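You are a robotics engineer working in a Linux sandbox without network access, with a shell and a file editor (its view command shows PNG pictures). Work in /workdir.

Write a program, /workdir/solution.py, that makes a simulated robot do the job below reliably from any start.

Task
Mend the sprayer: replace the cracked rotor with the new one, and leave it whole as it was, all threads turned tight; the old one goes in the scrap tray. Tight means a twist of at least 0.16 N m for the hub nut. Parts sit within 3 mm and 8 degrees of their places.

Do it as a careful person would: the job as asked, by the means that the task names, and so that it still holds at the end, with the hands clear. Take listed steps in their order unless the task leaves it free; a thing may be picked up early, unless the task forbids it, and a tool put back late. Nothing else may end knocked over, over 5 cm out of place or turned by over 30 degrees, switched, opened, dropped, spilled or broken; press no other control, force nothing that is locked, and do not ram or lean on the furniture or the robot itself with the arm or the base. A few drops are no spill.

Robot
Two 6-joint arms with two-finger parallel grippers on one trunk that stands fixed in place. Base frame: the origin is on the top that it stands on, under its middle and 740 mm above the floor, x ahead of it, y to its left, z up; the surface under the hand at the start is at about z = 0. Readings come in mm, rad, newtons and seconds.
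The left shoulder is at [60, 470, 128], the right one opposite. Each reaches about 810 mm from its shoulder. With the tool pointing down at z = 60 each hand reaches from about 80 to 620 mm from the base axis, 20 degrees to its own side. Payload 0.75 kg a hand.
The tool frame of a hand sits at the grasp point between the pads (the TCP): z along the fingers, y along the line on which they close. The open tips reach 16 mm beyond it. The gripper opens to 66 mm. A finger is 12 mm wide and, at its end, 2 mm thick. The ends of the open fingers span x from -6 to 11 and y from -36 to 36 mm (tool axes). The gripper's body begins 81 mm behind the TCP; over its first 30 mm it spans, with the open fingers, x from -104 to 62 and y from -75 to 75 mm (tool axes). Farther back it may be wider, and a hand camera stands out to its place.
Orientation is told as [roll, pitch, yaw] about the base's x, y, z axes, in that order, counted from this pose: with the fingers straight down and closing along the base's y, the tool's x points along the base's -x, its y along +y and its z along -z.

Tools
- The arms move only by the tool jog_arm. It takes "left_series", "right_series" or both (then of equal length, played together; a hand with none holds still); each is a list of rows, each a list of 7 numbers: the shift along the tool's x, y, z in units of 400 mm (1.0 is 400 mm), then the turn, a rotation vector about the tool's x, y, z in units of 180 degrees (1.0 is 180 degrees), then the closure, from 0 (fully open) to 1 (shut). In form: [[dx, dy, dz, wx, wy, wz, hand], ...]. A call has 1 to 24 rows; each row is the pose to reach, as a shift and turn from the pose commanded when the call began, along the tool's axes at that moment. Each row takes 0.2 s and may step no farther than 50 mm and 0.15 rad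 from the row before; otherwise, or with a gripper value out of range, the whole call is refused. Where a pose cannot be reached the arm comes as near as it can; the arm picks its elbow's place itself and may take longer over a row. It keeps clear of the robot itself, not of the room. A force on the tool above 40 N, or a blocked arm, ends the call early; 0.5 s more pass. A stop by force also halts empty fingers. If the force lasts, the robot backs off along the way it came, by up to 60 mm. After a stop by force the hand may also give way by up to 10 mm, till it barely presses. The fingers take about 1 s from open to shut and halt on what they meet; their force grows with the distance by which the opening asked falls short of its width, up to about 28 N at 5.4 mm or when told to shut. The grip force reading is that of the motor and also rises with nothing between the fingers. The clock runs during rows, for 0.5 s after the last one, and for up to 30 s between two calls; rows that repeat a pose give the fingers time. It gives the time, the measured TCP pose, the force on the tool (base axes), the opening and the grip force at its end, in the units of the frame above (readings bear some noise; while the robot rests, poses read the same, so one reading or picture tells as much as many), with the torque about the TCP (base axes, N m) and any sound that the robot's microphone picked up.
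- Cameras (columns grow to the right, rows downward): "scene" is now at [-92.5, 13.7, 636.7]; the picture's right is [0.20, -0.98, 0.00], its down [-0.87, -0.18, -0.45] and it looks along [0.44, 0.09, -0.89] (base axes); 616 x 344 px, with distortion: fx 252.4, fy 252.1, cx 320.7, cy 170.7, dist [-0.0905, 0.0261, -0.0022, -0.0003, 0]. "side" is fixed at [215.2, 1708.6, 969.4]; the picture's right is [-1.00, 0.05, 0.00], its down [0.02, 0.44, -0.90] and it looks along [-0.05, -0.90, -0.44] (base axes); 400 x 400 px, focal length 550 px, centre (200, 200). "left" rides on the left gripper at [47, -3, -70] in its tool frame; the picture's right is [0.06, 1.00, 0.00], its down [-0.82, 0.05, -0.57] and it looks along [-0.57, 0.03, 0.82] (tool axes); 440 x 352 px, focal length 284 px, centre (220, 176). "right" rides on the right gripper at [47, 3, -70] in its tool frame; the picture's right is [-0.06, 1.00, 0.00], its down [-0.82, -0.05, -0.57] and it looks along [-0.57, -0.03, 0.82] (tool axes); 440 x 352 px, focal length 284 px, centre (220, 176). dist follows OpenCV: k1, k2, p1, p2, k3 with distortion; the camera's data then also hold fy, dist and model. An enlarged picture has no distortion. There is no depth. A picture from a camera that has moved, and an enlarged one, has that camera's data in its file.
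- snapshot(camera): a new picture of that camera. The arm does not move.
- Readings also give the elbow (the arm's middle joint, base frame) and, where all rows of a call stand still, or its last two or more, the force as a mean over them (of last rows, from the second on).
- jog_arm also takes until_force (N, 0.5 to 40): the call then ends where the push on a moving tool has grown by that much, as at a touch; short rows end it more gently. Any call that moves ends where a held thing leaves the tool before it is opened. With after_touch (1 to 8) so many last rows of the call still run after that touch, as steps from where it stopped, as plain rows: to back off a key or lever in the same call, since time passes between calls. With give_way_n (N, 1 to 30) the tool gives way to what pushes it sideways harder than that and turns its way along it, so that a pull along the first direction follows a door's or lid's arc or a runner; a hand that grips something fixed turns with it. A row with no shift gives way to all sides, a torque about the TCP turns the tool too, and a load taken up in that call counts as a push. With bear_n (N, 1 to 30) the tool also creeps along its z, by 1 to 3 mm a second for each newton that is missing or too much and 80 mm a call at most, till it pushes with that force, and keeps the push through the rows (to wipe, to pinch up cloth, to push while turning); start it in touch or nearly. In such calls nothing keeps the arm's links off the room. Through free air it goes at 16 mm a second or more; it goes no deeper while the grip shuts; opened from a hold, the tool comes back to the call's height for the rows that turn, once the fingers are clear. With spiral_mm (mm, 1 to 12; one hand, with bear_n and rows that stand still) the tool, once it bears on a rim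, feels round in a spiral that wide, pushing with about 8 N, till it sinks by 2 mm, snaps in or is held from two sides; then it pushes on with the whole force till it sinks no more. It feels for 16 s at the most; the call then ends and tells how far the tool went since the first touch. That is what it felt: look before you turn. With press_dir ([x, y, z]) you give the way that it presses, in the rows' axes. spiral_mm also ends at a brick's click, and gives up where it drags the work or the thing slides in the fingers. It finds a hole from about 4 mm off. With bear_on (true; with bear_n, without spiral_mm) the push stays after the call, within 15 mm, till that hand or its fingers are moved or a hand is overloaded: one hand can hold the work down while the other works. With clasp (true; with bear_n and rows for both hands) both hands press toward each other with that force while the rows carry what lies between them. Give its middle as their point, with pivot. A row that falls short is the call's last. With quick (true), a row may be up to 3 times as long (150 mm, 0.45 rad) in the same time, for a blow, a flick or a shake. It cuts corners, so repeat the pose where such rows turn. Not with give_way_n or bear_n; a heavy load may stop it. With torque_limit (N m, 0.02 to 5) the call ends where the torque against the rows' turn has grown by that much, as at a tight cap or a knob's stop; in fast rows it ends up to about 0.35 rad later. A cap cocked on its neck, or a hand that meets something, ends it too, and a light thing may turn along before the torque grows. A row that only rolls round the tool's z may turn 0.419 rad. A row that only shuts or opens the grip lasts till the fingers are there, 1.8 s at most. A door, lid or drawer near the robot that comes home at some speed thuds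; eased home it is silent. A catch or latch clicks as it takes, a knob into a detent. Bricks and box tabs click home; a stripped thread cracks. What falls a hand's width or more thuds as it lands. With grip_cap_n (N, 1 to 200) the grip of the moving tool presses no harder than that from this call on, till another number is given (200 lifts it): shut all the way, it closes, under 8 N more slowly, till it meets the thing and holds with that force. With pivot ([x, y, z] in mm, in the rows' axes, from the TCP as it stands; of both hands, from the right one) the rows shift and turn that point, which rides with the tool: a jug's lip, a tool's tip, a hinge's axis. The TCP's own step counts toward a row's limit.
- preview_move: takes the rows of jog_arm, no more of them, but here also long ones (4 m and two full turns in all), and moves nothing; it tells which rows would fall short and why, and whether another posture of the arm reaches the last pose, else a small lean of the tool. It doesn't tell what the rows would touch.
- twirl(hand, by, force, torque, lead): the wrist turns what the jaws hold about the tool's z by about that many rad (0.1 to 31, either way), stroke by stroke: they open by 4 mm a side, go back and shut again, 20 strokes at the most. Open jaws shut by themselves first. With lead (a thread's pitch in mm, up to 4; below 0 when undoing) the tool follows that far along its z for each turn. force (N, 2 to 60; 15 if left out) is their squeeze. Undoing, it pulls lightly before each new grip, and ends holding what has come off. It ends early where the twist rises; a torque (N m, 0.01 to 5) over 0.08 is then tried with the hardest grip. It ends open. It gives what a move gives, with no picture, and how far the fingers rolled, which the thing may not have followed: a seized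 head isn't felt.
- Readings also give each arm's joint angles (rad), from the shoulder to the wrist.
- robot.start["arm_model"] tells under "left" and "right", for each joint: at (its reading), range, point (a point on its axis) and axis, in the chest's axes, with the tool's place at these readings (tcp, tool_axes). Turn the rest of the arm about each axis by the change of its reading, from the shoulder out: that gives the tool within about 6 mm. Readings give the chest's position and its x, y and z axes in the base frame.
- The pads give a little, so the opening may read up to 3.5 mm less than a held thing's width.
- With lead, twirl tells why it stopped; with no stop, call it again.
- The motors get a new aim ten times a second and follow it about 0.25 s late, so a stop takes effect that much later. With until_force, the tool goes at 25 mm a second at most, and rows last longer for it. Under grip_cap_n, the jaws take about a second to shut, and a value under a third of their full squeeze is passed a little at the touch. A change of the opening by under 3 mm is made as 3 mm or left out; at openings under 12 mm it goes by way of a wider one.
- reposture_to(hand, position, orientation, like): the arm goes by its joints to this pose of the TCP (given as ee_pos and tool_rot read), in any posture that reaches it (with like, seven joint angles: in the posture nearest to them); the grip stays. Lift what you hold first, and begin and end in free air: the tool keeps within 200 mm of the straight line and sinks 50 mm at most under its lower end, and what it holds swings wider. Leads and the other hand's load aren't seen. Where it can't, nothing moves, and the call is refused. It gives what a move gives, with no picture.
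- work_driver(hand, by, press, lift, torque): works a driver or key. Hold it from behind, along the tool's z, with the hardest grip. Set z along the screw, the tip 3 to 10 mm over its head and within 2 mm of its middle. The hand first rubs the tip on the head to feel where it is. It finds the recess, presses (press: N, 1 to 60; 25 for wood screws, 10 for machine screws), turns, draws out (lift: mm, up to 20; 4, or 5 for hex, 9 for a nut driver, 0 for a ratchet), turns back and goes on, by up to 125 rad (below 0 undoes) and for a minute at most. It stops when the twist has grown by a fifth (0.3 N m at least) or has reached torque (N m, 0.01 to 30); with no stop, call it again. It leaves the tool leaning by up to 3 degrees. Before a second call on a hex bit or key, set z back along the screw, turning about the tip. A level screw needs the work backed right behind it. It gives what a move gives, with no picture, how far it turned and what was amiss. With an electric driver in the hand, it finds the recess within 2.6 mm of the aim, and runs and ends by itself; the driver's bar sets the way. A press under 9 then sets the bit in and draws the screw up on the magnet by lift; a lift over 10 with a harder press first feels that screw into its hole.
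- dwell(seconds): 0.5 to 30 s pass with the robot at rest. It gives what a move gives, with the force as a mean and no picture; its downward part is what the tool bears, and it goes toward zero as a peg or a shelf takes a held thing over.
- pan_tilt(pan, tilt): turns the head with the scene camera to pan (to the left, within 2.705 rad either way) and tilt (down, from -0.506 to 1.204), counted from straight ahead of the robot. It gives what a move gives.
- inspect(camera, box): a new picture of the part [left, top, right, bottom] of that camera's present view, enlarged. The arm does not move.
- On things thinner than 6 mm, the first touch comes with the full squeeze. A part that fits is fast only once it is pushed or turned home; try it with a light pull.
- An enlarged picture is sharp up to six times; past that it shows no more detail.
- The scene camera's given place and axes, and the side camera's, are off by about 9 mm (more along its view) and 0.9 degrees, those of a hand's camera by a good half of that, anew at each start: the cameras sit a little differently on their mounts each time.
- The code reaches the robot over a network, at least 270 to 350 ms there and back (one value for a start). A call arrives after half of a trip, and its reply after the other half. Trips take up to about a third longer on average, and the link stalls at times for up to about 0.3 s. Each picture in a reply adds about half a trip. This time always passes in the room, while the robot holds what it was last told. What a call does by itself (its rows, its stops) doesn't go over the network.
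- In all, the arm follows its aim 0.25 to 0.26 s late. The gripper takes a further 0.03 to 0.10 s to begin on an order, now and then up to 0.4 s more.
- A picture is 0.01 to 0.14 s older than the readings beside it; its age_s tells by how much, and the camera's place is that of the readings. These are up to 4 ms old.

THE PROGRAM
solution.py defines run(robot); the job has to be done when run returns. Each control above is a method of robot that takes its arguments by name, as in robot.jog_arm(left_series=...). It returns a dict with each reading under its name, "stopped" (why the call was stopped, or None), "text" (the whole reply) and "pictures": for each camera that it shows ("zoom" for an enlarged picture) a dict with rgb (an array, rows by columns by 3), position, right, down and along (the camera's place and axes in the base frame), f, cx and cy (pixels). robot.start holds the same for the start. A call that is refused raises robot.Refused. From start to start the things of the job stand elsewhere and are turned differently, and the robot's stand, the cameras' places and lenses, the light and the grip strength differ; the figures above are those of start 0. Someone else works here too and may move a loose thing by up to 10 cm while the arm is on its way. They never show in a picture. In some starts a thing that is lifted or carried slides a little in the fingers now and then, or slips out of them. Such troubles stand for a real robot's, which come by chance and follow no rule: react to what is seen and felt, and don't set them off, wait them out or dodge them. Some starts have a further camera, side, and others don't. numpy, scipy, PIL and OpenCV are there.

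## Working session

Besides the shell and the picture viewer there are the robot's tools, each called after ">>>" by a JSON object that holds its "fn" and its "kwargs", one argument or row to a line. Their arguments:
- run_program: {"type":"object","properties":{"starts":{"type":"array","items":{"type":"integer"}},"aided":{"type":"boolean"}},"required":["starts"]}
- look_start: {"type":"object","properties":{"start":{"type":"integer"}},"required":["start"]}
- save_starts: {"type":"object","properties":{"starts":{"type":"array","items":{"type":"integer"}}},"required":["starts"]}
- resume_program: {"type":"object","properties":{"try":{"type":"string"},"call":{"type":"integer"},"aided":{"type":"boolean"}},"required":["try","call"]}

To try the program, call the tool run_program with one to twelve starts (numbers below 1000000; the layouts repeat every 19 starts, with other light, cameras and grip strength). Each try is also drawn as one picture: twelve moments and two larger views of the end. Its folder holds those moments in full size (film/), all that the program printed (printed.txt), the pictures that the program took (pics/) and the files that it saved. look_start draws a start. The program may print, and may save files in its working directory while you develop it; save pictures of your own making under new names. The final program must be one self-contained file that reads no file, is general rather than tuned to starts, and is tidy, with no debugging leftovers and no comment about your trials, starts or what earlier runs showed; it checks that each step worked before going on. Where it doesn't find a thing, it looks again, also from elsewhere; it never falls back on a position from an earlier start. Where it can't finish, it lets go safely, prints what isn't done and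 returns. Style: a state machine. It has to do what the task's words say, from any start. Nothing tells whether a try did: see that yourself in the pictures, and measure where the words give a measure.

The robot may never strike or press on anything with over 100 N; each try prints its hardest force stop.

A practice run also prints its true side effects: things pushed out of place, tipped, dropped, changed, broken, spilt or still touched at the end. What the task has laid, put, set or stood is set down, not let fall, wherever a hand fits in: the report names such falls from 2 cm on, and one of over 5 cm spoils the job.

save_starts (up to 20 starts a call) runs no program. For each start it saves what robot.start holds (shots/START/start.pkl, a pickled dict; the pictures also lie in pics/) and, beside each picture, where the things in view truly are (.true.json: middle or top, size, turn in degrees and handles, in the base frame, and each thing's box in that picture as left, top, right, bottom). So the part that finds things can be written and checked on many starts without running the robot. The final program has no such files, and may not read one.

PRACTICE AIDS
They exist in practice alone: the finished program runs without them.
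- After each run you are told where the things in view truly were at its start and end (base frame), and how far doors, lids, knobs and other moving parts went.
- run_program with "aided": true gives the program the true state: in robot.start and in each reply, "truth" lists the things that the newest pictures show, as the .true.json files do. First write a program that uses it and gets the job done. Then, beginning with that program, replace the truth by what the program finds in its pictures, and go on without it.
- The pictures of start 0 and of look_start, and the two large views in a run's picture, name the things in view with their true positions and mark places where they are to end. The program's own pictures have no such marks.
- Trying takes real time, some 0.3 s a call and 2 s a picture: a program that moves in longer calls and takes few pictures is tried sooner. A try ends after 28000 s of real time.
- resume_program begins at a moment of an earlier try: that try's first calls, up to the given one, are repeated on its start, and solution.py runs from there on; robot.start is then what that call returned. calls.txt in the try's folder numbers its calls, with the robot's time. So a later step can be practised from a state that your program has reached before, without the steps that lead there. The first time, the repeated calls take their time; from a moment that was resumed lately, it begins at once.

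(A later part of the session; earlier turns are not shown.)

View /workdir/v/a.png

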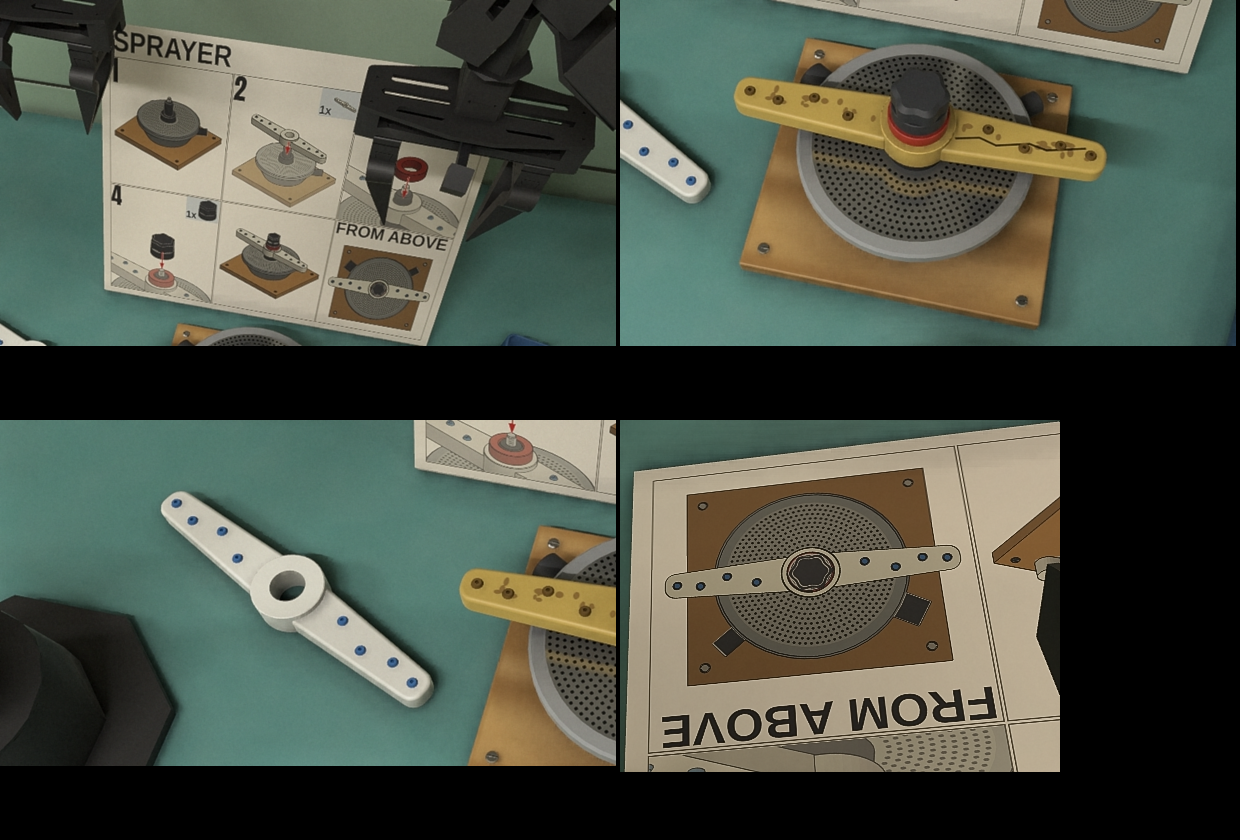

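View /workdir/v/b.png

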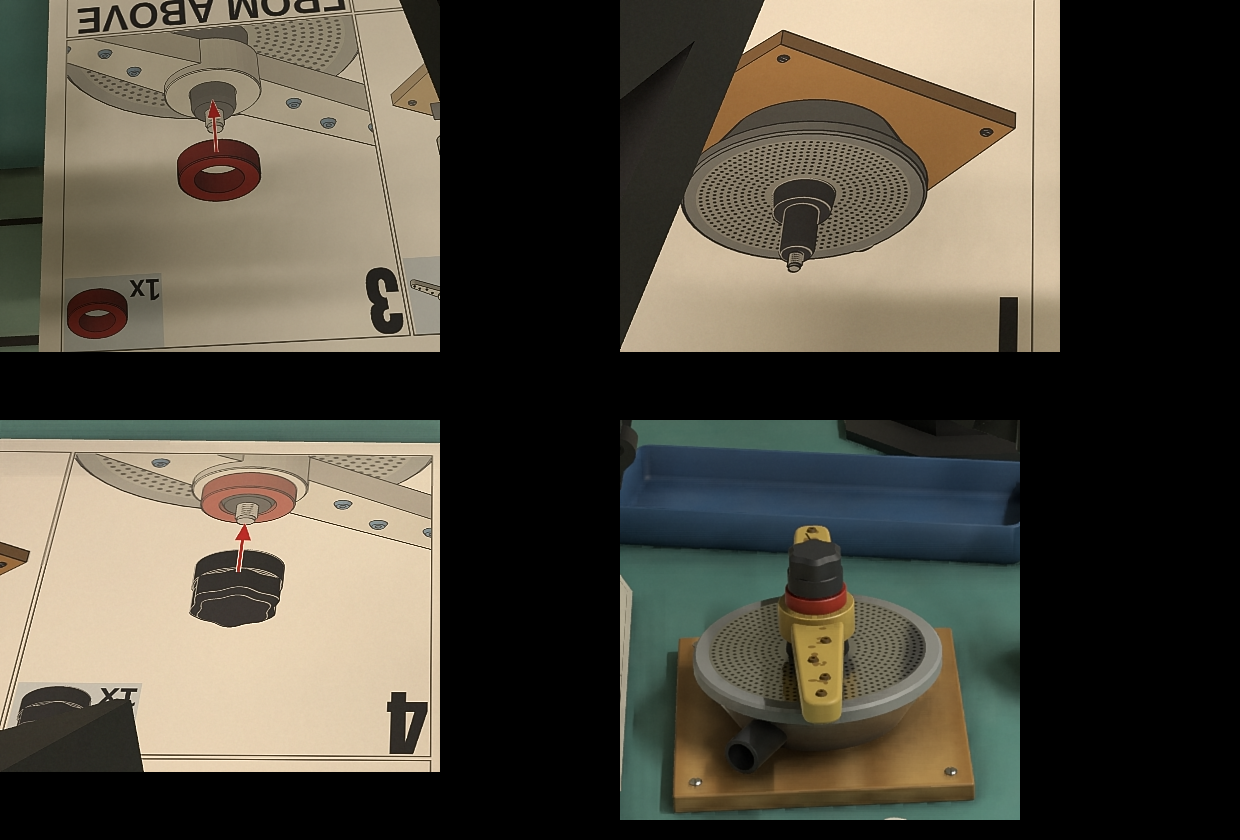

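```bash
cd /workdir; mkdir -p dev; cat > dev/lib0.py <<'EOF'
import numpy as np, cv2, pickle
from scipy.spatial.transform import Rotation as Rot
R0 = np.diag([-1.0, 1.0, -1.0])
def rpy2R(rpy): return Rot.from_euler('xyz', rpy).as_matrix() @ R0
def R2rpy(R): return Rot.from_matrix(R @ R0).as_euler('xyz')
def down(yaw, tilt=0.0):
    return rpy2R([0, 0, yaw]) @ Rot.from_rotvec([0, tilt, 0]).as_matrix()
LOG = []
class Arm:
    def __init__(s, robot, side):
        s.robot, s.side, s.grip = robot, side, 0.0
        s.take(robot.start)
    def take(s, r):
        s.r = r
        s.p = np.array(r[s.side + '_ee_pos']); s.R = rpy2R(r[s.side + '_tool_rot'])
        s.f = np.array(r[s.side + '_ft_force']); s.m = np.array(r[s.side + '_moment'])
        s.opening = r[s.side + '_opening']; s.q = np.array(r[s.side + '_joint angles'])
        return r
    def show(s, tag=''):
        print(f"{tag} t={s.r['time_s']} p={s.p} rpy={np.round(np.degrees(R2rpy(s.R)),1)} f={s.f} m={s.m} open={s.opening} gf={s.r[s.side+'_grip_force']} stopped={s.r['stopped']}")
    def extra(s):
        for l in s.r['text'].split('\n'):
            if not l.startswith(('left_', 'right_', 'chest', 'head', 'time_s')): print('      >', l)
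    def jog(s, rows, **kw):
        return s.take(s.robot.jog_arm(**{s.side + '_series': [[float(x) for x in r] for r in rows]}, **kw))
    def rel(s, d=(0, 0, 0), w=(0, 0, 0), step=30.0, n=None, hold=0, **kw):
        d = s.R.T @ np.array(d, float); w = s.R.T @ np.array(w, float)
        n = n or int(max(1, np.ceil(np.linalg.norm(d) / step), np.ceil(np.linalg.norm(w) / 0.14)))
        rows = [[*(d * min(1, (i + 1) / n) / 400), *(w * min(1, (i + 1) / n) / np.pi), s.grip] for i in range(n + hold)]
        return s.jog(rows, **kw)
    def go(s, p, R=None, step=30.0, it=1, **kw):
        for _ in range(it):
            w = np.zeros(3) if R is None else Rot.from_matrix(R @ s.R.T).as_rotvec()
            s.rel(np.array(p) - s.p, w, step, **kw)
        return s.r
    def hand(s, g, **kw):
        s.grip = g
        return s.jog([[0, 0, 0, 0, 0, 0, g]] * 2, **kw)
    def snap(s, tag, box=None):
        r = s.robot.snapshot(camera=s.side) if box is None else s.robot.inspect(camera=s.side, box=box)
        pic = r['pictures'][s.side if box is None else 'zoom']
        LOG.append(dict(tag=tag, side=s.side, pic=pic, p=s.p, R=s.R, q=s.q, opening=s.opening, truth=r.get('truth'), box=box))
        return pic
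def truth(r, name):
    for t in r['truth']:
        if t['name'] == name: return t
def dump():
    pickle.dump(LOG, open('log.pkl', 'wb'))
EOF
cat > dev/e1.py <<'EOF'
def run(robot):
    L, Rr = Arm(robot, 'left'), Arm(robot, 'right')
    c = np.array(truth(robot.start, 'hub nut')['centre'])
    n = truth(robot.start, 'new rotor')
    Rr.go([250, -330, 300], down(0.6)); Rr.show('R away')
    L.go([c[0], c[1] + 120, 290], down(-np.pi / 2)); L.show('a'); L.snap('a')
    L.go([c[0], c[1] + 60, 230], down(-np.pi / 2)); L.show('b'); L.snap('b')
    L.snap('bz', [110, 0, 330, 176])
    L.go([c[0], c[1], 200], down(-np.pi / 2)); L.show('c'); L.snap('c')
    L.go([c[0], c[1], 165], down(-np.pi / 2)); L.show('d'); L.snap('d')
    L.go([c[0], c[1], 165], down(-np.pi / 2)); L.show('d2')
    L.go([c[0], c[1], 165], down(-np.pi / 2)); L.show('d3')
    L.go([c[0], c[1], 165], down(0)); L.show('e'); L.snap('e')
    L.go([c[0] - 20, c[1], 220], down(0, -0.5)); L.show('f'); L.snap('f')
    L.go([c[0], c[1] + 40, 220], down(-np.pi / 2, 0.5)); L.show('g'); L.snap('g')
    L.go([c[0], c[1] + 150, 220], down(-np.pi / 2)); L.show('h')
    L.hand(0.5); L.show('half'); L.snap('half')
    L.hand(1.0); L.show('shut'); L.snap('shut')
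    L.hand(0.0)
    y = np.radians(n['yaw']) - np.pi
    L.go([n['centre'][0], n['centre'][1], 150], down(y)); L.show('n1'); L.snap('n1')
    L.go([n['centre'][0], n['centre'][1], 60], down(y)); L.show('n2'); L.snap('n2')
    dump()
EOF
cat dev/lib0.py dev/e1.py > solution.py
cat > dev/mos.py <<'EOF'
import sys, pickle, cv2, numpy as np
def mosaic(ims, tags, out, cols=3, size=None):
    L=[]
    for im,t in zip(ims,tags):
        im=np.ascontiguousarray(im)
        if size is not None: im=cv2.resize(im,size,interpolation=cv2.INTER_AREA)
        im=im.copy(); cv2.putText(im,str(t),(4,18),0,0.6,(0,255,255),2); L.append(im)
    h=max(i.shape[0] for i in L); w=max(i.shape[1] for i in L)
    L=[cv2.copyMakeBorder(i,0,h-i.shape[0],0,w-i.shape[1],cv2.BORDER_CONSTANT) for i in L]
    while len(L)%cols: L.append(L[0]*0)
    cv2.imwrite(out,np.vstack([np.hstack(L[i:i+cols]) for i in range(0,len(L),cols)]))
if __name__=='__main__':
    log=pickle.load(open(sys.argv[1]+'/log.pkl','rb'))
    if len(sys.argv)>3: log=[e for e in log if e['tag'] in sys.argv[3:]]
    mosaic([e['pic']['rgb'][:,:,::-1] for e in log],[e['tag'] for e in log],sys.argv[2])
EOF
```

```text
(no output)
```

>>> {"fn": "run_program", "kwargs": {
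  "starts": [0],
  "aided": true
}}

```text
start 0: the program ran to its end; ended at 36 s after 28 calls; force stops 0; side effects: none; picture: runs/003_start0/film.png
truly, at the start (base frame, mm): new rotor middle [204.0, 319.0, 11.0], turned 64.0 degrees; thrust ring middle [198.0, 50.0, 103.0], turned -90.0 degrees; hub nut middle [198.0, 50.0, 123.0], turned -90.0 degrees; cracked rotor middle [198.0, 50.0, 86.0], turned -90.0 degrees; wash scrap tray top [185.0, -268.0, 4.0], turned -11.0 degrees; leaflet middle [430.0, 59.0, 133.0], turned -90.0 degrees; scrap tray middle [185.0, -268.0, 18.0], turned -11.0 degrees
truly, at the end (base frame, mm): new rotor middle [204.0, 319.0, 11.0], turned 64.0 degrees; thrust ring middle [198.0, 50.0, 103.0], turned -90.0 degrees; hub nut middle [198.0, 50.0, 123.0], turned -90.0 degrees; cracked rotor middle [198.0, 50.0, 86.0], turned -90.0 degrees; wash scrap tray top [185.0, -268.0, 4.0], turned -11.0 degrees; scrap tray middle [185.0, -268.0, 18.0], turned -11.0 degrees; leaflet middle [430.0, 59.0, 133.0], turned -90.0 degrees; short chime bar middle [-152.0, 130.0, 3.0], turned -79.0 degrees
R away t=2.5 p=[ 250.5 -328.1  299.1] rpy=[ 0.5 -0.4 34.4] f=[1.6 0.9 1.7] m=[ 0.07 -0.11 -0.06] open=66.1 gf=0.1 stopped=None
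a t=5.7 p=[196.6 171.7 287.9] rpy=[  0.1   0.4 -89.6] f=[-1.7  3.3 -3.1] m=[ 0.03  0.05 -0.03] open=66.1 gf=0.2 stopped=None
b t=7.6 p=[198.8 112.2 232.2] rpy=[  0.2   0.3 -90.4] f=[-1.8  4.4 -1.5] m=[ 0.1  -0.01 -0.03] open=66.1 gf=0.0 stopped=None
c t=9.8 p=[198.   48.7 201. ] rpy=[  0.2   0.2 -90.2] f=[-1.9  5.1 -2.9] m=[ 0.1  -0.05 -0.04] open=66.1 gf=0.0 stopped=None
d t=11.5 p=[199.4  44.2 168.2] rpy=[  0.5  -0.7 -90.1] f=[-0.8 -0.9  1.5] m=[ 0.1  -0.03  0.01] open=66.1 gf=0.0 stopped=None
d2 t=13.0 p=[197.7  47.8 159.2] rpy=[ -0.5   0.1 -89.6] f=[ 1.5 -4.5  1. ] m=[ 0.03 -0.06  0.01] open=66.1 gf=0.0 stopped=None
d3 t=14.2 p=[198.2  50.3 159. ] rpy=[ -0.4   0.7 -90. ] f=[ 1.7 -3.8 -1.6] m=[-0.12 -0.01 -0.01] open=66.1 gf=0.0 stopped=None
e t=17.5 p=[198.4  52.4 166.4] rpy=[ 0.2 -0.1 -0.3] f=[ 1.7 -5.6  0. ] m=[-0.03  0.02  0.03] open=66.1 gf=0.1 stopped=None
f t=19.6 p=[176.8  48.9 218.8] rpy=[ -0.1 -28.6   0.2] f=[ 0.7 -4.5  0.8] m=[-0.06  0.06 -0.04] open=66.1 gf=0.1 stopped=None
g t=23.5 p=[196.3  93.2 227.3] rpy=[  0.1  27.9 -89.8] f=[-1.3  6.3 -3. ] m=[-0.09  0.05  0.  ] open=66.1 gf=0.1 stopped=None
h t=25.5 p=[200.8 198.5 218.6] rpy=[  0.3   0.6 -89.9] f=[ 2.  -3.7  1.8] m=[ 0.08 -0.01  0.  ] open=66.1 gf=0.0 stopped=None
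half t=27.1 p=[200.3 198.6 218. ] rpy=[  0.    0.2 -90.1] f=[ 1.6 -4.   1.2] m=[0.13 0.01 0.  ] open=33.1 gf=0.0 stopped=None
shut t=29.2 p=[200.4 198.9 217.9] rpy=[  0.    0.2 -90.1] f=[ 2.1 -2.6  1.1] m=[-0.05  0.05  0.  ] open=0.0 gf=22.3 stopped=None
n1 t=33.5 p=[201.  314.5 152.4] rpy=[   0.3   -0.5 -115.9] f=[ 1.7 -1.8  1.3] m=[0.06 0.09 0.02] open=65.8 gf=0.0 stopped=None
n2 t=35.5 p=[204.  321.2  61.7] rpy=[   0.4   -0.4 -116. ] f=[ 0.3 -0.5  2.2] m=[ 0.02  0.07 -0.01] open=65.8 gf=0.1 stopped=None
```

```bash
cd /workdir; python3 dev/mos.py runs/003_start0 v/a.png
```

```text
(no output)
```

View /workdir/v/a.png

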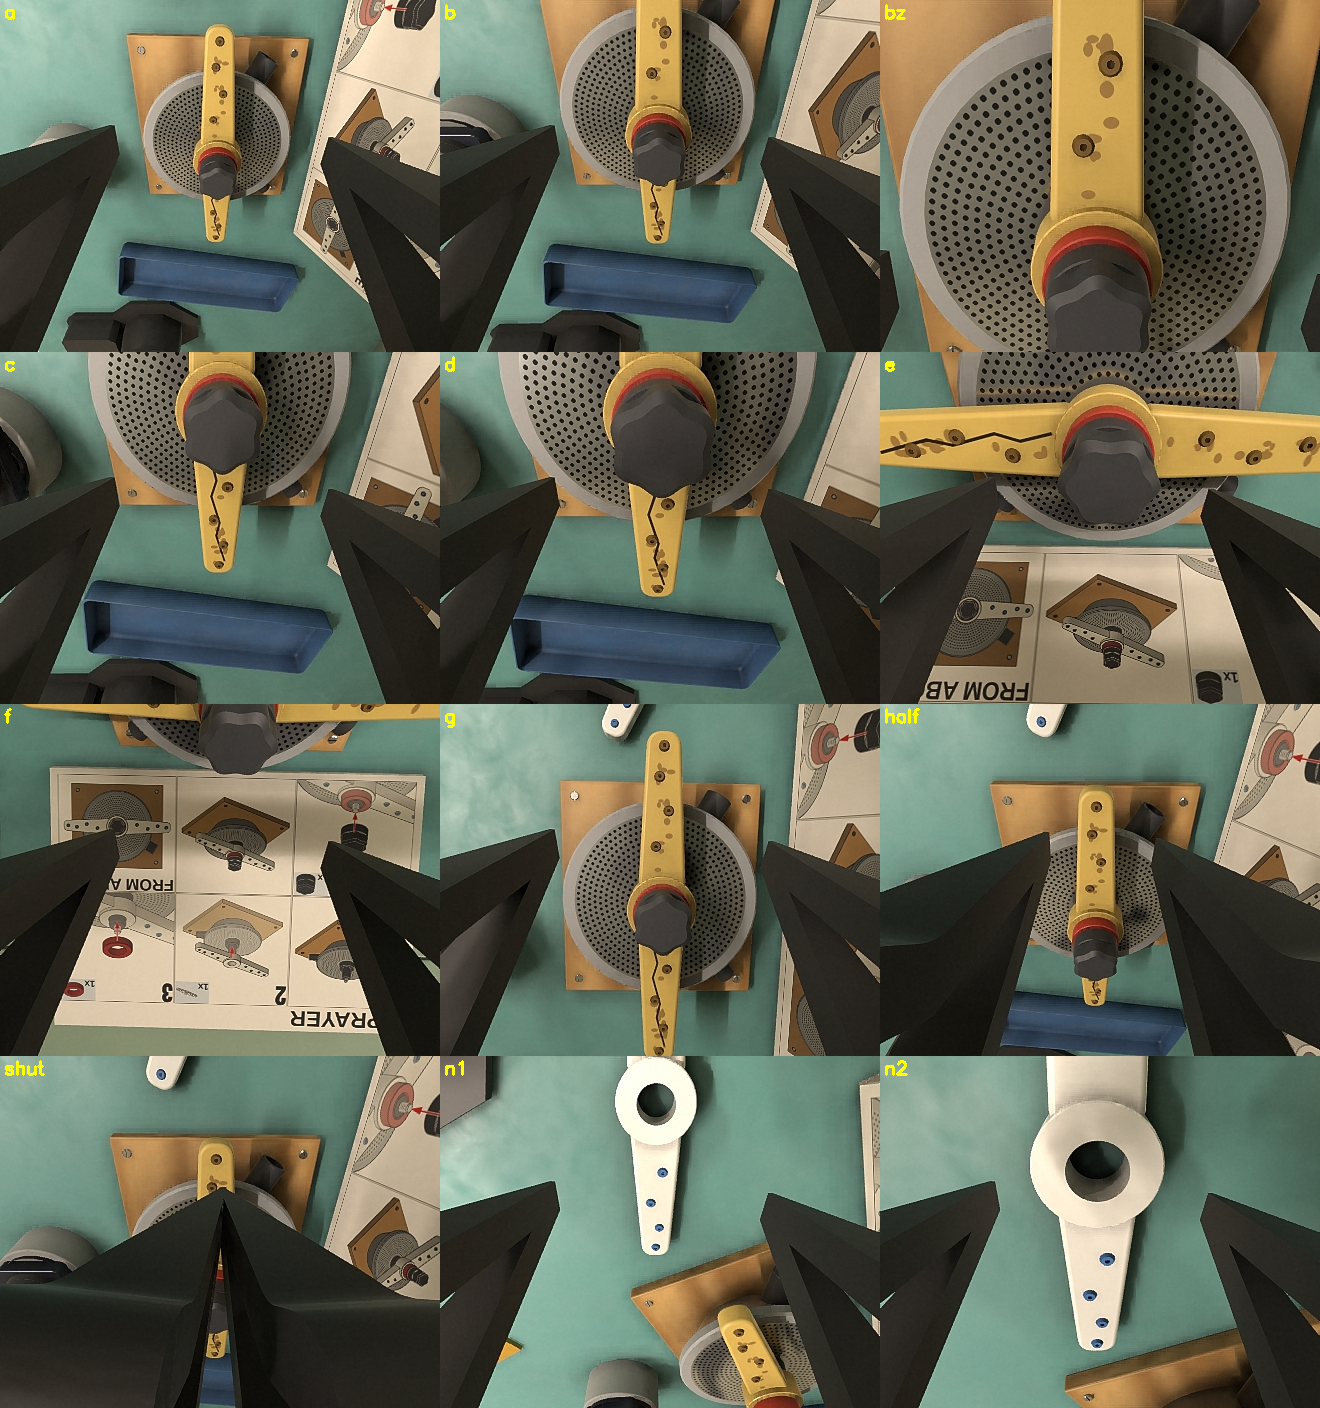

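```bash
cd /workdir; cat > dev/d1.py <<'EOF'
import pickle, cv2, numpy as np
from scipy.optimize import least_squares
from scipy.spatial.transform import Rotation as Rot
log={e['tag']:e for e in pickle.load(open('runs/003_start0/log.pkl','rb'))}
for k,e in log.items():
    p=e['pic']; Rc=np.array([p['right'],p['down'],p['along']]).T
    print(k, np.round(e['R'].T@(p['position']-e['p']),2), np.round(e['R'].T@Rc,4).T.tolist(), p['f'],p['cx'],p['cy'])
pic=log['bz']['pic']
g=cv2.cvtColor(pic['rgb'],cv2.COLOR_RGB2GRAY).astype(np.float32)
lg=np.log(g+5)
d=cv2.GaussianBlur(lg,(0,0),4)-cv2.GaussianBlur(lg,(0,0),1.5)
mx=(d==cv2.dilate(d,np.ones((5,5))))&(d>0.2)
ys,xs=np.nonzero(mx)
P=[]
for x,y in zip(xs,ys):
    if 2<x<437 and 2<y<349:
        dx=0.5*(d[y,x-1]-d[y,x+1])/(d[y,x-1]-2*d[y,x]+d[y,x+1]); dy=0.5*(d[y-1,x]-d[y+1,x])/(d[y-1,x]-2*d[y,x]+d[y+1,x])
        P.append((x+dx,y+dy))
P=np.array(P); print(len(P))
Rc=np.array([pic['right'],pic['down'],pic['along']]).T
def back(P,w,z=55):
    r=np.c_[(P[:,0]-pic['cx'])/pic['f'],(P[:,1]-pic['cy'])/pic['f'],np.ones(len(P))]@(Rot.from_rotvec([w[0],w[1],0]).as_matrix()@Rc).T
    return (pic['position']+r*((z-pic['position'][2])/r[:,2])[:,None])[:,:2]
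best=[]
for a in np.radians(np.arange(-6,6.1,0.5)):
  for b in np.radians(np.arange(-6,6.1,0.5)):
    Q=back(P,(a,b)); c0=back(np.array([[215.,222.]]),(a,b))[0]
    for dx in np.arange(-5,5.1,1):
      for dy in np.arange(-9,9.1,1):
        r=np.linalg.norm(Q-c0-[dx,dy],axis=1)
        h=np.bincount((r*2).astype(int),minlength=400)
        best.append(((h[:-1]+h[1:]).astype(float).__pow__(2).sum(),a,b,*(c0+[dx,dy])))
best.sort(reverse=True); print(best[0])
_,a,b,cx,cy=best[0]
Q=back(P,(a,b))-[cx,cy]
np.save('v/Q.npy',Q); np.save('v/P.npy',P)
im=np.full((900,1300,3),255,np.uint8)
for q in Q:
    r=np.linalg.norm(q); t=np.degrees(np.arctan2(q[1],q[0]))%360
    cv2.circle(im,(int(t*3.5)+10,int(r*10)),3,(0,0,0),-1)
cv2.imwrite('v/a.png',im)
EOF
python3 dev/d1.py
```

```text
a [ 46.31  -2.45 -70.08] [[0.0583, 0.9983, -0.0028], [-0.8167, 0.0461, -0.5752], [-0.5741, 0.0358, 0.818]] 283.5 220.0 176.0
b [ 46.23  -3.12 -69.68] [[0.0601, 0.9982, -0.0021], [-0.8165, 0.048, -0.5752], [-0.5741, 0.0364, 0.818]] 283.5 220.0 176.0
bz [ 46.23  -3.02 -69.68] [[0.0601, 0.9982, -0.0021], [-0.8163, 0.048, -0.5755], [-0.5743, 0.0364, 0.8179]] 567.1 220.0 352.0
c [ 46.6   -2.64 -69.97] [[0.06, 0.9982, -0.0023], [-0.8164, 0.0477, -0.5755], [-0.5743, 0.0364, 0.8178]] 283.5 220.0 176.0
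d [ 46.36  -3.08 -69.59] [[0.0595, 0.9982, -0.0008], [-0.8166, 0.0483, -0.5753], [-0.5742, 0.0348, 0.8179]] 283.5 220.0 176.0
e [ 47.54  -3.13 -70.3 ] [[0.0622, 0.9981, -0.0], [-0.8153, 0.0508, -0.5768], [-0.5757, 0.0359, 0.8169]] 283.5 220.0 176.0
f [ 47.11  -3.22 -70.09] [[0.0606, 0.9982, -0.0012], [-0.8129, 0.0485, -0.5805], [-0.5793, 0.0361, 0.8143]] 283.5 220.0 176.0
g [ 46.74  -3.03 -70.3 ] [[0.0611, 0.9981, -0.0023], [-0.8173, 0.0488, -0.5741], [-0.573, 0.0369, 0.8187]] 283.5 220.0 176.0
half [ 46.9   -3.   -69.86] [[0.0611, 0.9982, -0.0012], [-0.8168, 0.0493, -0.5749], [-0.5738, 0.0362, 0.8183]] 283.5 220.0 176.0
shut [ 46.8   -3.1  -69.96] [[0.061, 0.9982, -0.0022], [-0.8172, 0.0488, -0.5745], [-0.5733, 0.0369, 0.8186]] 283.5 220.0 176.0
n1 [ 47.22  -2.77 -69.44] [[0.0603, 0.9982, -0.0006], [-0.8178, 0.0491, -0.5734], [-0.5725, 0.035, 0.8192]] 283.5 220.0 176.0
n2 [ 46.64  -2.6  -69.35] [[0.0607, 0.9982, -0.0016], [-0.8167, 0.0488, -0.575], [-0.5738, 0.0363, 0.8181]] 283.5 220.0 176.0
523
(np.float64(36082.0), np.float64(-0.008726646259971648), np.float64(-0.026179938779914945), np.float64(207.7215440104158), np.float64(49.0317614738336))
```

View /workdir/v/a.png

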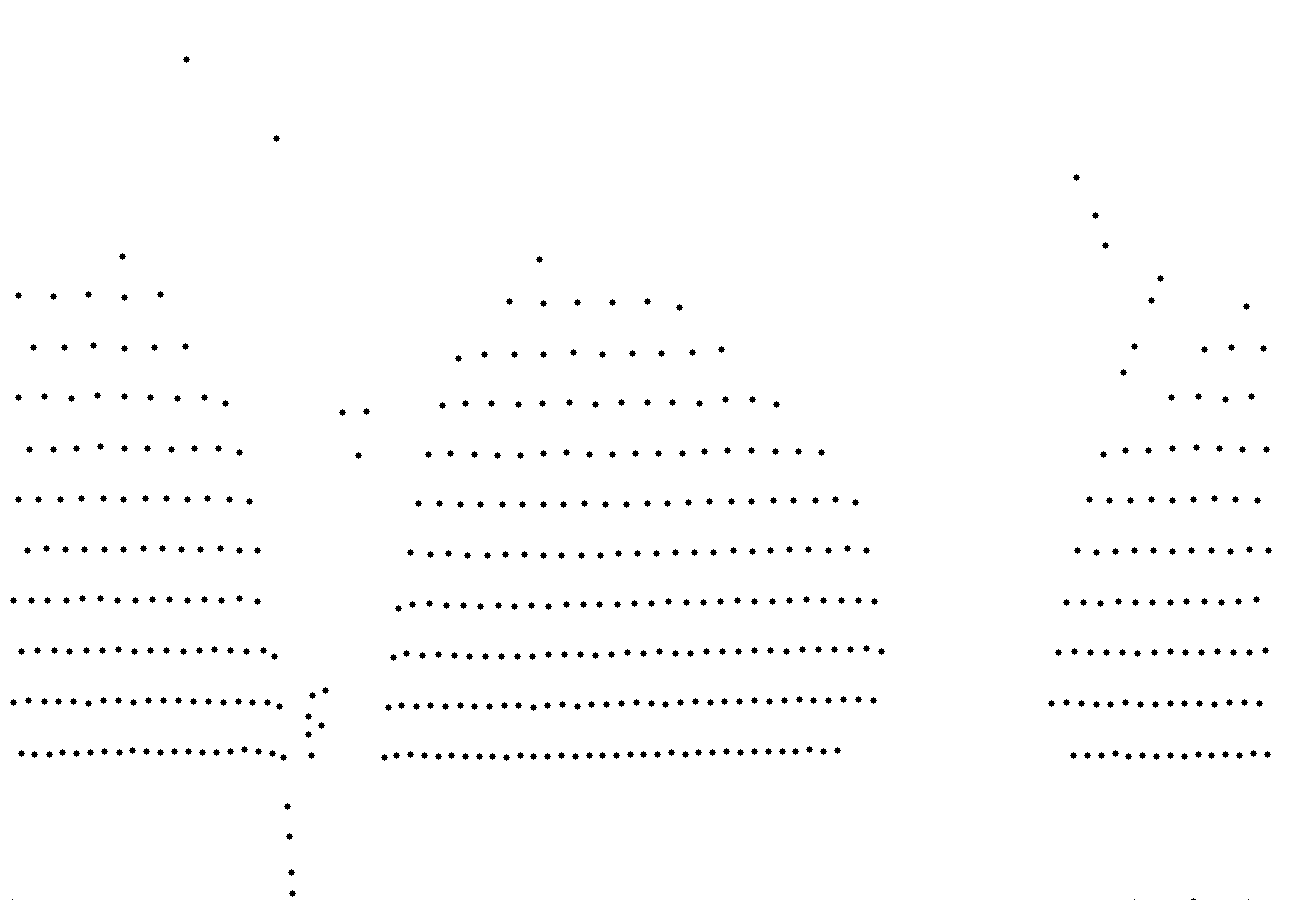

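```bash
cd /workdir; cat > dev/disc.py <<'EOF'
import numpy as np, cv2, itertools
from scipy.optimize import least_squares
from scipy.spatial import cKDTree
from scipy.spatial.transform import Rotation as Rot
PITCH = 5.0
DISC_Z = 55.0
RINGS = range(4, 16)
def rotv(w): return Rot.from_rotvec(w).as_matrix()
def dots_model():
    return np.array([(PITCH * k * np.cos(np.pi * j / (3 * k)), PITCH * k * np.sin(np.pi * j / (3 * k)))
                     for k in RINGS for j in range(6 * k)])
class View:
    def __init__(s, pic, R=None, p=None):
        s.pic = pic; s.rgb = pic['rgb']
        s.K = np.array([[pic['f'], 0, pic['cx'] - 0.5], [0, pic['f'], pic['cy'] - 0.5], [0, 0, 1]])
        s.R = Rot.from_matrix(np.array([pic['right'], pic['down'], pic['along']]).T).as_matrix() if R is None else R
        s.p = np.array(pic['position'], float) if p is None else p
    def moved(s, R, p): return View(s.pic, R, p)
    def project(s, X):
        c = (np.atleast_2d(X) - s.p) @ s.R @ s.K.T
        return c[:, :2] / c[:, 2:]
    def rays(s, uv):
        uv = np.atleast_2d(uv)
        return np.c_[uv, np.ones(len(uv))] @ np.linalg.inv(s.K).T @ s.R.T
    def ground(s, uv, z):
        r = s.rays(uv)
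        return s.p + r * ((z - s.p[2]) / r[:, 2])[:, None]
    def plan(s, centre, z, half, res, img=None):
        n = int(2 * half * res)
        A = np.array([[1 / res, 0, centre[0] - half - s.p[0]], [0, 1 / res, centre[1] - half - s.p[1]], [0, 0, z - s.p[2]]])
        H = s.K @ s.R.T @ A
        img = s.rgb if img is None else img
        out = cv2.warpPerspective(img, H, (n, n), flags=cv2.INTER_CUBIC | cv2.WARP_INVERSE_MAP, borderMode=cv2.BORDER_REPLICATE)
        ok = cv2.warpPerspective(np.ones(img.shape[:2], np.uint8), H, (n, n), flags=cv2.INTER_NEAREST | cv2.WARP_INVERSE_MAP)
        return out, ok > 0
def find_dots(v, centre):
    res, half = 3.0, 115
    img, ok = v.plan(centre, DISC_Z, half, res)
    lg = np.log(img.astype(np.float32).mean(2) + 8)
    fine = cv2.GaussianBlur(lg, (0, 0), 0.7 * res)
    d = cv2.GaussianBlur(lg, (0, 0), 1.6 * res) - fine
    peak = (d == cv2.dilate(d, np.ones((7, 7)))) & (d > 0.04) & (cv2.erode(ok.astype(np.uint8), np.ones((15, 15)), borderValue=0) > 0)
    y, x = np.nonzero(peak)
    a = np.arange(12) * np.pi / 6
    ring = fine[(y[:, None] + np.round(2.3 * res * np.sin(a))).astype(int), (x[:, None] + np.round(2.3 * res * np.cos(a))).astype(int)] - fine[y, x][:, None]
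    keep = (ring.min(1) > 0.07) & (ring.min(1) > 0.4 * ring.max(1))
    x, y = x[keep], y[keep]
    dx = 0.5 * (d[y, x - 1] - d[y, x + 1]) / (d[y, x - 1] - 2 * d[y, x] + d[y, x + 1] - 1e-9)
    dy = 0.5 * (d[y - 1, x] - d[y + 1, x]) / (d[y - 1, x] - 2 * d[y, x] + d[y + 1, x] - 1e-9)
    Q = np.c_[x + dx, y + dy] / res - half + centre[:2]
    if len(Q) < 8: return np.zeros((0, 2))
    Q = Q[cKDTree(Q).query(Q, k=3)[0][:, 2] < 7.5]
    return v.project(np.c_[Q, np.full(len(Q), DISC_Z)])
def ring_template(n):
    g = np.fft.fftfreq(n, 1 / n)
    r = np.hypot(g[:, None], g[None, :])
    inside = (r > PITCH * (RINGS[0] - 0.5)) & (r < PITCH * (RINGS[-1] + 0.5))
    return np.fft.rfft2(np.where(inside, np.cos(2 * np.pi * r / PITCH), -0.5).astype(np.float32))
TEMPLATE = ring_template(256)
def swing(v, pivot, w, scale=1.0, shift=(0, 0, 0)):
    E = rotv(w)
    return v.moved(E @ v.R, pivot + scale * (E @ (v.p - pivot)) + shift)
def fit_disc(v, centre, yaw, span=0, reach=25):
    """camera pose corrected so that the disc lies level at centre, with the given yaw"""
    c = np.array([centre[0], centre[1], DISC_Z])
    uv = find_dots(v, c)
    if len(uv) < 40: return None
    tilts = np.radians(2.0) * np.arange(-span, span + 1)
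    scales = 1 + 0.025 * np.arange(-span - 1, span + 2)
    cands = []
    for a, b in itertools.product(tilts, tilts):
        Q0 = swing(v, c, (a, b, 0)).ground(uv, DISC_Z)[:, :2] - c[:2]
        for s in scales:
            Q = np.round(Q0 * s + 128).astype(int)
            Q = Q[((Q >= 0) & (Q < 256)).all(1)]
            im = np.zeros((256, 256), np.float32); im[Q[:, 0], Q[:, 1]] = 1
            sc = np.fft.irfft2(np.fft.rfft2(im) * TEMPLATE)[128 - reach:129 + reach, 128 - reach:129 + reach]
            i, j = np.unravel_index(sc.argmax(), sc.shape)
            cands.append((sc[i, j], a, b, s, i - reach, j - reach))
    model = dots_model() @ rotv((0, 0, yaw))[:2, :2].T
    tree = cKDTree(model)
    best = None
    for _, a, b, s, i, j in sorted(cands, reverse=True)[:5]:
        w = swing(v, c, (a, b, 0), s, (-i, -j, 0))
        def flat(x, w): return swing(w, c, x[:3] / 75, 1, x[3:]).ground(uv, DISC_Z)[:, :2] - c[:2]
        x = np.zeros(6)
        for tol in (1.2, 0.8, 0.5):
            k = np.clip(np.round(np.linalg.norm(flat(x, w), axis=1) / PITCH), RINGS[0], RINGS[-1])
            x = least_squares(lambda x: np.r_[np.linalg.norm(flat(x, w), axis=1) - k * PITCH, 0.03 * x], x, loss='cauchy', f_scale=tol / 2, max_nfev=12).x
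        w = swing(w, c, x[:3] / 75, 1, x[3:])
        Q = flat(np.zeros(6), w)
        k = np.round(np.linalg.norm(Q, axis=1) / PITCH); th = np.arctan2(Q[:, 1], Q[:, 0]) - yaw
        turns = np.radians(np.arange(-30, 30, 0.2))
        turn = turns[np.cos(6 * k * (th + turns[:, None])).sum(1).argmax()]
        w = swing(w, c, (0, 0, turn)); x = np.zeros(6)
        for tol in (1.5, 0.8, 0.5):
            dist, idx = tree.query(flat(x, w)); good = dist < tol
            if good.sum() < 20: break
            x = least_squares(lambda x: (flat(x, w)[good] - model[idx[good]]).ravel(), x, max_nfev=12).x
        dist, idx = tree.query(flat(x, w)); good = dist < 0.5
        if best is None or good.sum() > best[0]:
            best = (good.sum(), len(uv), np.sqrt((dist[good] ** 2).mean()) if good.any() else 9, swing(w, c, x[:3] / 75, 1, x[3:]))
        if good.sum() > 0.85 * len(uv): break
    return best
EOF
cat > dev/d2.py <<'EOF'
import sys; sys.path.insert(0,'dev')
from disc import *
import pickle,time
log={e['tag']:e for e in pickle.load(open('runs/003_start0/log.pkl','rb'))}
out={}
for k,e in log.items():
    v=View(e['pic']); t=time.time()
    b=fit_disc(v,(198,50),-np.pi/2,span=3)
    if b is None: print(k,None); continue
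    w=b[3]; E=w.R@v.R.T
    tcp=w.p+E@(e['p']-v.p)
    print(k,b[:3],'rot',np.degrees(Rot.from_matrix(E).as_rotvec()).round(2),'cam',(w.p-v.p).round(1),'tcp',(tcp-e['p']).round(1),round(time.time()-t,1))
    out[k]=w
pickle.dump(out,open('v/views.pkl','wb'))
EOF
python3 dev/d2.py
```

```text
a (np.int64(235), 443, np.float64(0.25761323866842717)) rot [ 0.14 -0.63 -2.44] cam [-1.2  1.5  4.8] tcp [-2.4  1.6  4.8] 0.8
b (np.int64(218), 438, np.float64(0.22262233051380168)) rot [-0.04 -0.58 -2.57] cam [-0.8 -0.7  0.7] tcp [-2.1 -0.8  0.8] 0.7
bz (np.int64(214), 432, np.float64(0.22781790728985415)) rot [ 0.04 -0.62 -2.54] cam [-1. -1.  1.] tcp [-2.3 -1.1  1. ] 0.7
c (np.int64(183), 308, np.float64(0.2595280718243001)) rot [-0.07 -0.63 -2.54] cam [-1.7 -3.7 -1.5] tcp [-3.  -3.8 -1.5] 0.8
d (np.int64(175), 278, np.float64(0.35408231869195217)) rot [-0.18 -0.57 -2.56] cam [-1.2 -3.2 -3.1] tcp [-2.6 -3.6 -2.9] 0.7
e (np.int64(106), 208, np.float64(0.25491133945482175)) rot [-0.76 -0.25 -2.11] cam [-4.8 -2.5 -3.2] tcp [-4.4 -5.2 -3. ] 0.7
f (np.int64(45), 51, np.float64(0.18372323780772698)) rot [ 0.14 -0.25 -1.62] cam [-6.7 -4.   0.1] tcp [-6.5 -6.   0.4] 0.6
g (np.int64(219), 447, np.float64(0.21812249319056828)) rot [-0.09  0.65 -2.27] cam [-1.9  0.6 -0.1] tcp [-3.2  0.3 -0.1] 0.8
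half (np.int64(223), 352, np.float64(0.2569196436529964)) rot [-0.01 -0.65 -2.56] cam [-0.4  4.3  1.2] tcp [-1.7  4.2  1.2] 0.8
shut None
n1 (np.int64(161), 309, np.float64(0.3143749471332757)) rot [-0.14 -1.1  -2.72] cam [ 1.2 11.2 -2.3] tcp [ 0.5 12.  -2.6] 0.8
n2 None
```

```bash
cd /workdir; cat > dev/d3.py <<'EOF'
import sys; sys.path.insert(0,'dev')
from disc import *
import pickle
V=pickle.load(open('v/views.pkl','rb'))
Q=[]
for n in ['bz','g','b','half']:
    v=V[n]; c=np.array([198,50,DISC_Z])
    Q.append(v.ground(find_dots(v,c),DISC_Z)[:,:2]-c[:2])
Q=np.vstack(Q)
r=np.linalg.norm(Q,axis=1); th=np.arctan2(Q[:,1],Q[:,0])+np.pi/2
for k in range(3,17):
    m=np.abs(r-5*k)<1.5
    if m.sum()<5: continue
    sc=[(abs(np.exp(1j*n*th[m]).mean()),n,np.angle(np.exp(1j*n*th[m]).mean())/(2*np.pi)) for n in range(10,110)]
    print(k,m.sum(),r[m].mean().round(2),r[m].std().round(2),np.round(max(sc),3))
EOF
python3 dev/d3.py
```

```text
6 39 29.95 0.17 [9.92e-01 3.60e+01 1.00e-03]
7 74 35.03 0.16 [9.85e-01 4.20e+01 3.00e-03]
8 108 39.99 0.12 [9.73e-01 4.80e+01 2.00e-03]
9 139 45.05 0.12 [9.88e-01 5.40e+01 2.00e-03]
10 169 50.04 0.1 [9.81e-01 6.00e+01 1.00e-03]
11 194 55.07 0.13 [ 0.983 66.    -0.   ]
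12 212 60.1 0.13 [9.82e-01 7.30e+01 1.00e-03]
13 232 65.1 0.17 [ 0.983 79.     0.   ]
14 246 70.14 0.19 [9.78e-01 8.50e+01 2.00e-03]
15 256 75.19 0.21 [9.79e-01 9.10e+01 3.00e-03]
```

```bash
cd /workdir; python3 - <<'EOF'
s=open('dev/disc.py').read()
s=s.replace('''    return np.array([(PITCH * k * np.cos(np.pi * j / (3 * k)), PITCH * k * np.sin(np.pi * j / (3 * k)))
                     for k in RINGS for j in range(6 * k)])''','''    return np.array([(PITCH * k * np.cos(a), PITCH * k * np.sin(a))
                     for k in RINGS for a in np.linspace(0, 2 * np.pi, int(count(k)), endpoint=False)])
def count(k): return 6 * k + (k >= 12)''')
s=s.replace("np.arange(-30, 30, 0.2)","np.arange(-180, 180, 0.25)").replace("np.cos(6 * k * (th","np.cos(count(k) * (th")
s=s.replace("v.ground(uv, DISC_Z)","v.ground(uv, DISC_Z)")
open('dev/disc.py','w').write(s)
EOF
python3 dev/d2.py; python3 dev/d3.py
```

```text
a (np.int64(440), 443, np.float64(0.1569103271766238)) rot [-0.46 -0.63 -2.45] cam [-1.  4.  2.] tcp [-2.2  3.4  2.4] 0.6
b (np.int64(432), 438, np.float64(0.1334033867654596)) rot [-0.54 -0.6  -2.54] cam [-0.8  1.1 -1. ] tcp [-2.2  0.3 -0.5] 0.6
bz (np.int64(427), 432, np.float64(0.1299952593507743)) rot [-0.55 -0.6  -2.54] cam [-0.9  1.1 -1. ] tcp [-2.2  0.3 -0.5] 0.6
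c (np.int64(305), 308, np.float64(0.1252222327142281)) rot [-0.5  -0.56 -2.54] cam [-1.4 -2.3 -2.5] tcp [-2.8 -3.  -2.1] 0.6
d (np.int64(274), 278, np.float64(0.12609070451741983)) rot [-0.46 -0.57 -2.58] cam [-1.1 -2.8 -4.1] tcp [-2.5 -3.5 -3.7] 0.6
e (np.int64(202), 208, np.float64(0.1359864280355803)) rot [-0.81 -0.24 -2.61] cam [-4.4 -2.2 -3.9] tcp [-4.1 -5.4 -3.7] 0.6
f (np.int64(50), 51, np.float64(0.1477017946372932)) rot [ 0.2   0.11 -2.64] cam [-3.7 -2.4 -0.9] tcp [-3.7 -5.7 -1. ] 0.6
g (np.int64(443), 447, np.float64(0.1211652724574592)) rot [-0.57  0.64 -2.32] cam [-1.9  2.5 -1.1] tcp [-3.2  1.6 -1.1] 0.6
half (np.int64(345), 352, np.float64(0.15565933821274355)) rot [-0.42 -0.68 -2.56] cam [-0.5  5.3 -1. ] tcp [-1.8  4.7 -0.6] 0.6
shut None
n1 (np.int64(294), 309, np.float64(0.2521484837331904)) rot [-0.24 -0.95 -2.63] cam [ 1.1 10.6 -3.3] tcp [ 0.2 11.2 -3.5] 0.7
n2 None
6 39 29.85 0.18 [9.94e-01 3.60e+01 3.00e-03]
7 74 34.94 0.16 [9.9e-01 4.2e+01 3.0e-03]
8 108 39.89 0.12 [9.81e-01 4.80e+01 2.00e-03]
9 138 44.95 0.12 [9.95e-01 5.40e+01 2.00e-03]
10 169 49.95 0.07 [ 0.99 60.    0.  ]
11 194 54.97 0.07 [ 9.94e-01  6.60e+01 -1.00e-03]
12 212 60.0 0.08 [ 0.994 73.    -0.   ]
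13 232 65.0 0.09 [ 9.94e-01  7.90e+01 -1.00e-03]
14 247 70.04 0.08 [9.92e-01 8.50e+01 1.00e-03]
15 256 75.08 0.09 [9.95e-01 9.10e+01 2.00e-03]
```

```bash
cd /workdir; cat > dev/d4.py <<'EOF'
import sys; sys.path.insert(0,'dev')
from disc import *
import pickle
V=pickle.load(open('v/views.pkl','rb'))
def tri(obs):
    A=np.zeros((3,3)); b=np.zeros(3)
    for n,uv in obs.items():
        v=V[n]; r=v.rays(np.array(uv,float))[0]; r/=np.linalg.norm(r)
        M=np.eye(3)-np.outer(r,r); A+=M; b+=M@v.p
    X=np.linalg.solve(A,b)
    return (X-[198,50,0]).round(2), [np.linalg.norm(V[n].project(X)[0]-uv).round(1) for n,uv in obs.items()]
# rectified views at the rotor's top
ims=[]
for n in ['a','g','half','c','e']:
    im,ok=V[n].plan((198,50),92,150,1.5)
    ims.append((im*ok[...,None])[:,:,::-1])
from mos import mosaic
mosaic(ims,['a','g','half','c','e'],'v/a.png')
print('screws')
print(tri({'a':(141,49.5),'g':(134,91.5),'half':(131.5,96.5)}))
print(tri({'a':(293.5,54),'half':(303.5,97.5)}))
print(tri({'a':(158,186.5),'g':(138,274),'c':(133,140)}))
print('nozzles')
print(tri({'a':(219,42),'g':(224.5,41.5),'half':(216,102.5)}))
print(tri({'a':(215.5,68),'g':(219.5,72.5),'half':(212,130.5)}))
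print(tri({'a':(223,94),'g':(228,107),'half':(221,158),'b':(225.5,32)}))
print(tri({'a':(213,118),'g':(216,142.5),'half':(210,184.5),'b':(211.5,73)}))
print(tri({'c':(227.5,134.5),'g':(227,265),'d':(227.5,152.5),'e':(132.5,103.5)}))
print(tri({'c':(218.5,212),'g':(219,347),'d':(217.5,236.5),'a':(215,236)}))
print('ends')
print(tri({'a':(219,25),'g':(225,27),'half':(216,86)}))
print(tri({'a':(214.5,241.5),'c':(219,220),'d':(217.5,244.5),'b':(217,242)}))
EOF
python3 dev/d4.py
```

```text
screws
(array([-87.73,  99.22,   6.78]), [np.float64(1.2), np.float64(1.7), np.float64(3.1)])
(array([91.51, 96.66, -0.91]), [np.float64(0.4), np.float64(0.5)])
(array([ -89.68, -100.55,    5.2 ]), [np.float64(0.4), np.float64(0.6), np.float64(1.2)])
nozzles
(array([1.0000e-02, 1.2428e+02, 8.8560e+01]), [np.float64(0.8), np.float64(0.6), np.float64(0.6)])
(array([ -3.01, 102.07,  88.78]), [np.float64(0.5), np.float64(0.2), np.float64(0.4)])
(array([ 4.4 , 77.12, 88.04]), [np.float64(0.1), np.float64(0.5), np.float64(0.1), np.float64(0.4)])
(array([-4.91, 50.22, 87.64]), [np.float64(1.3), np.float64(0.4), np.float64(0.8), np.float64(0.5)])
(array([  5.43, -50.23,  88.52]), [np.float64(0.4), np.float64(0.3), np.float64(0.6), np.float64(0.3)])
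(array([-9.0000e-02, -1.2689e+02,  8.5520e+01]), [np.float64(0.0), np.float64(0.5), np.float64(1.0), np.float64(0.7)])
ends
(array([2.0000e-02, 1.3604e+02, 8.5110e+01]), [np.float64(1.1), np.float64(1.0), np.float64(0.6)])
(array([  -0.28, -134.23,   87.58]), [np.float64(0.7), np.float64(0.8), np.float64(0.6), np.float64(0.8)])
```

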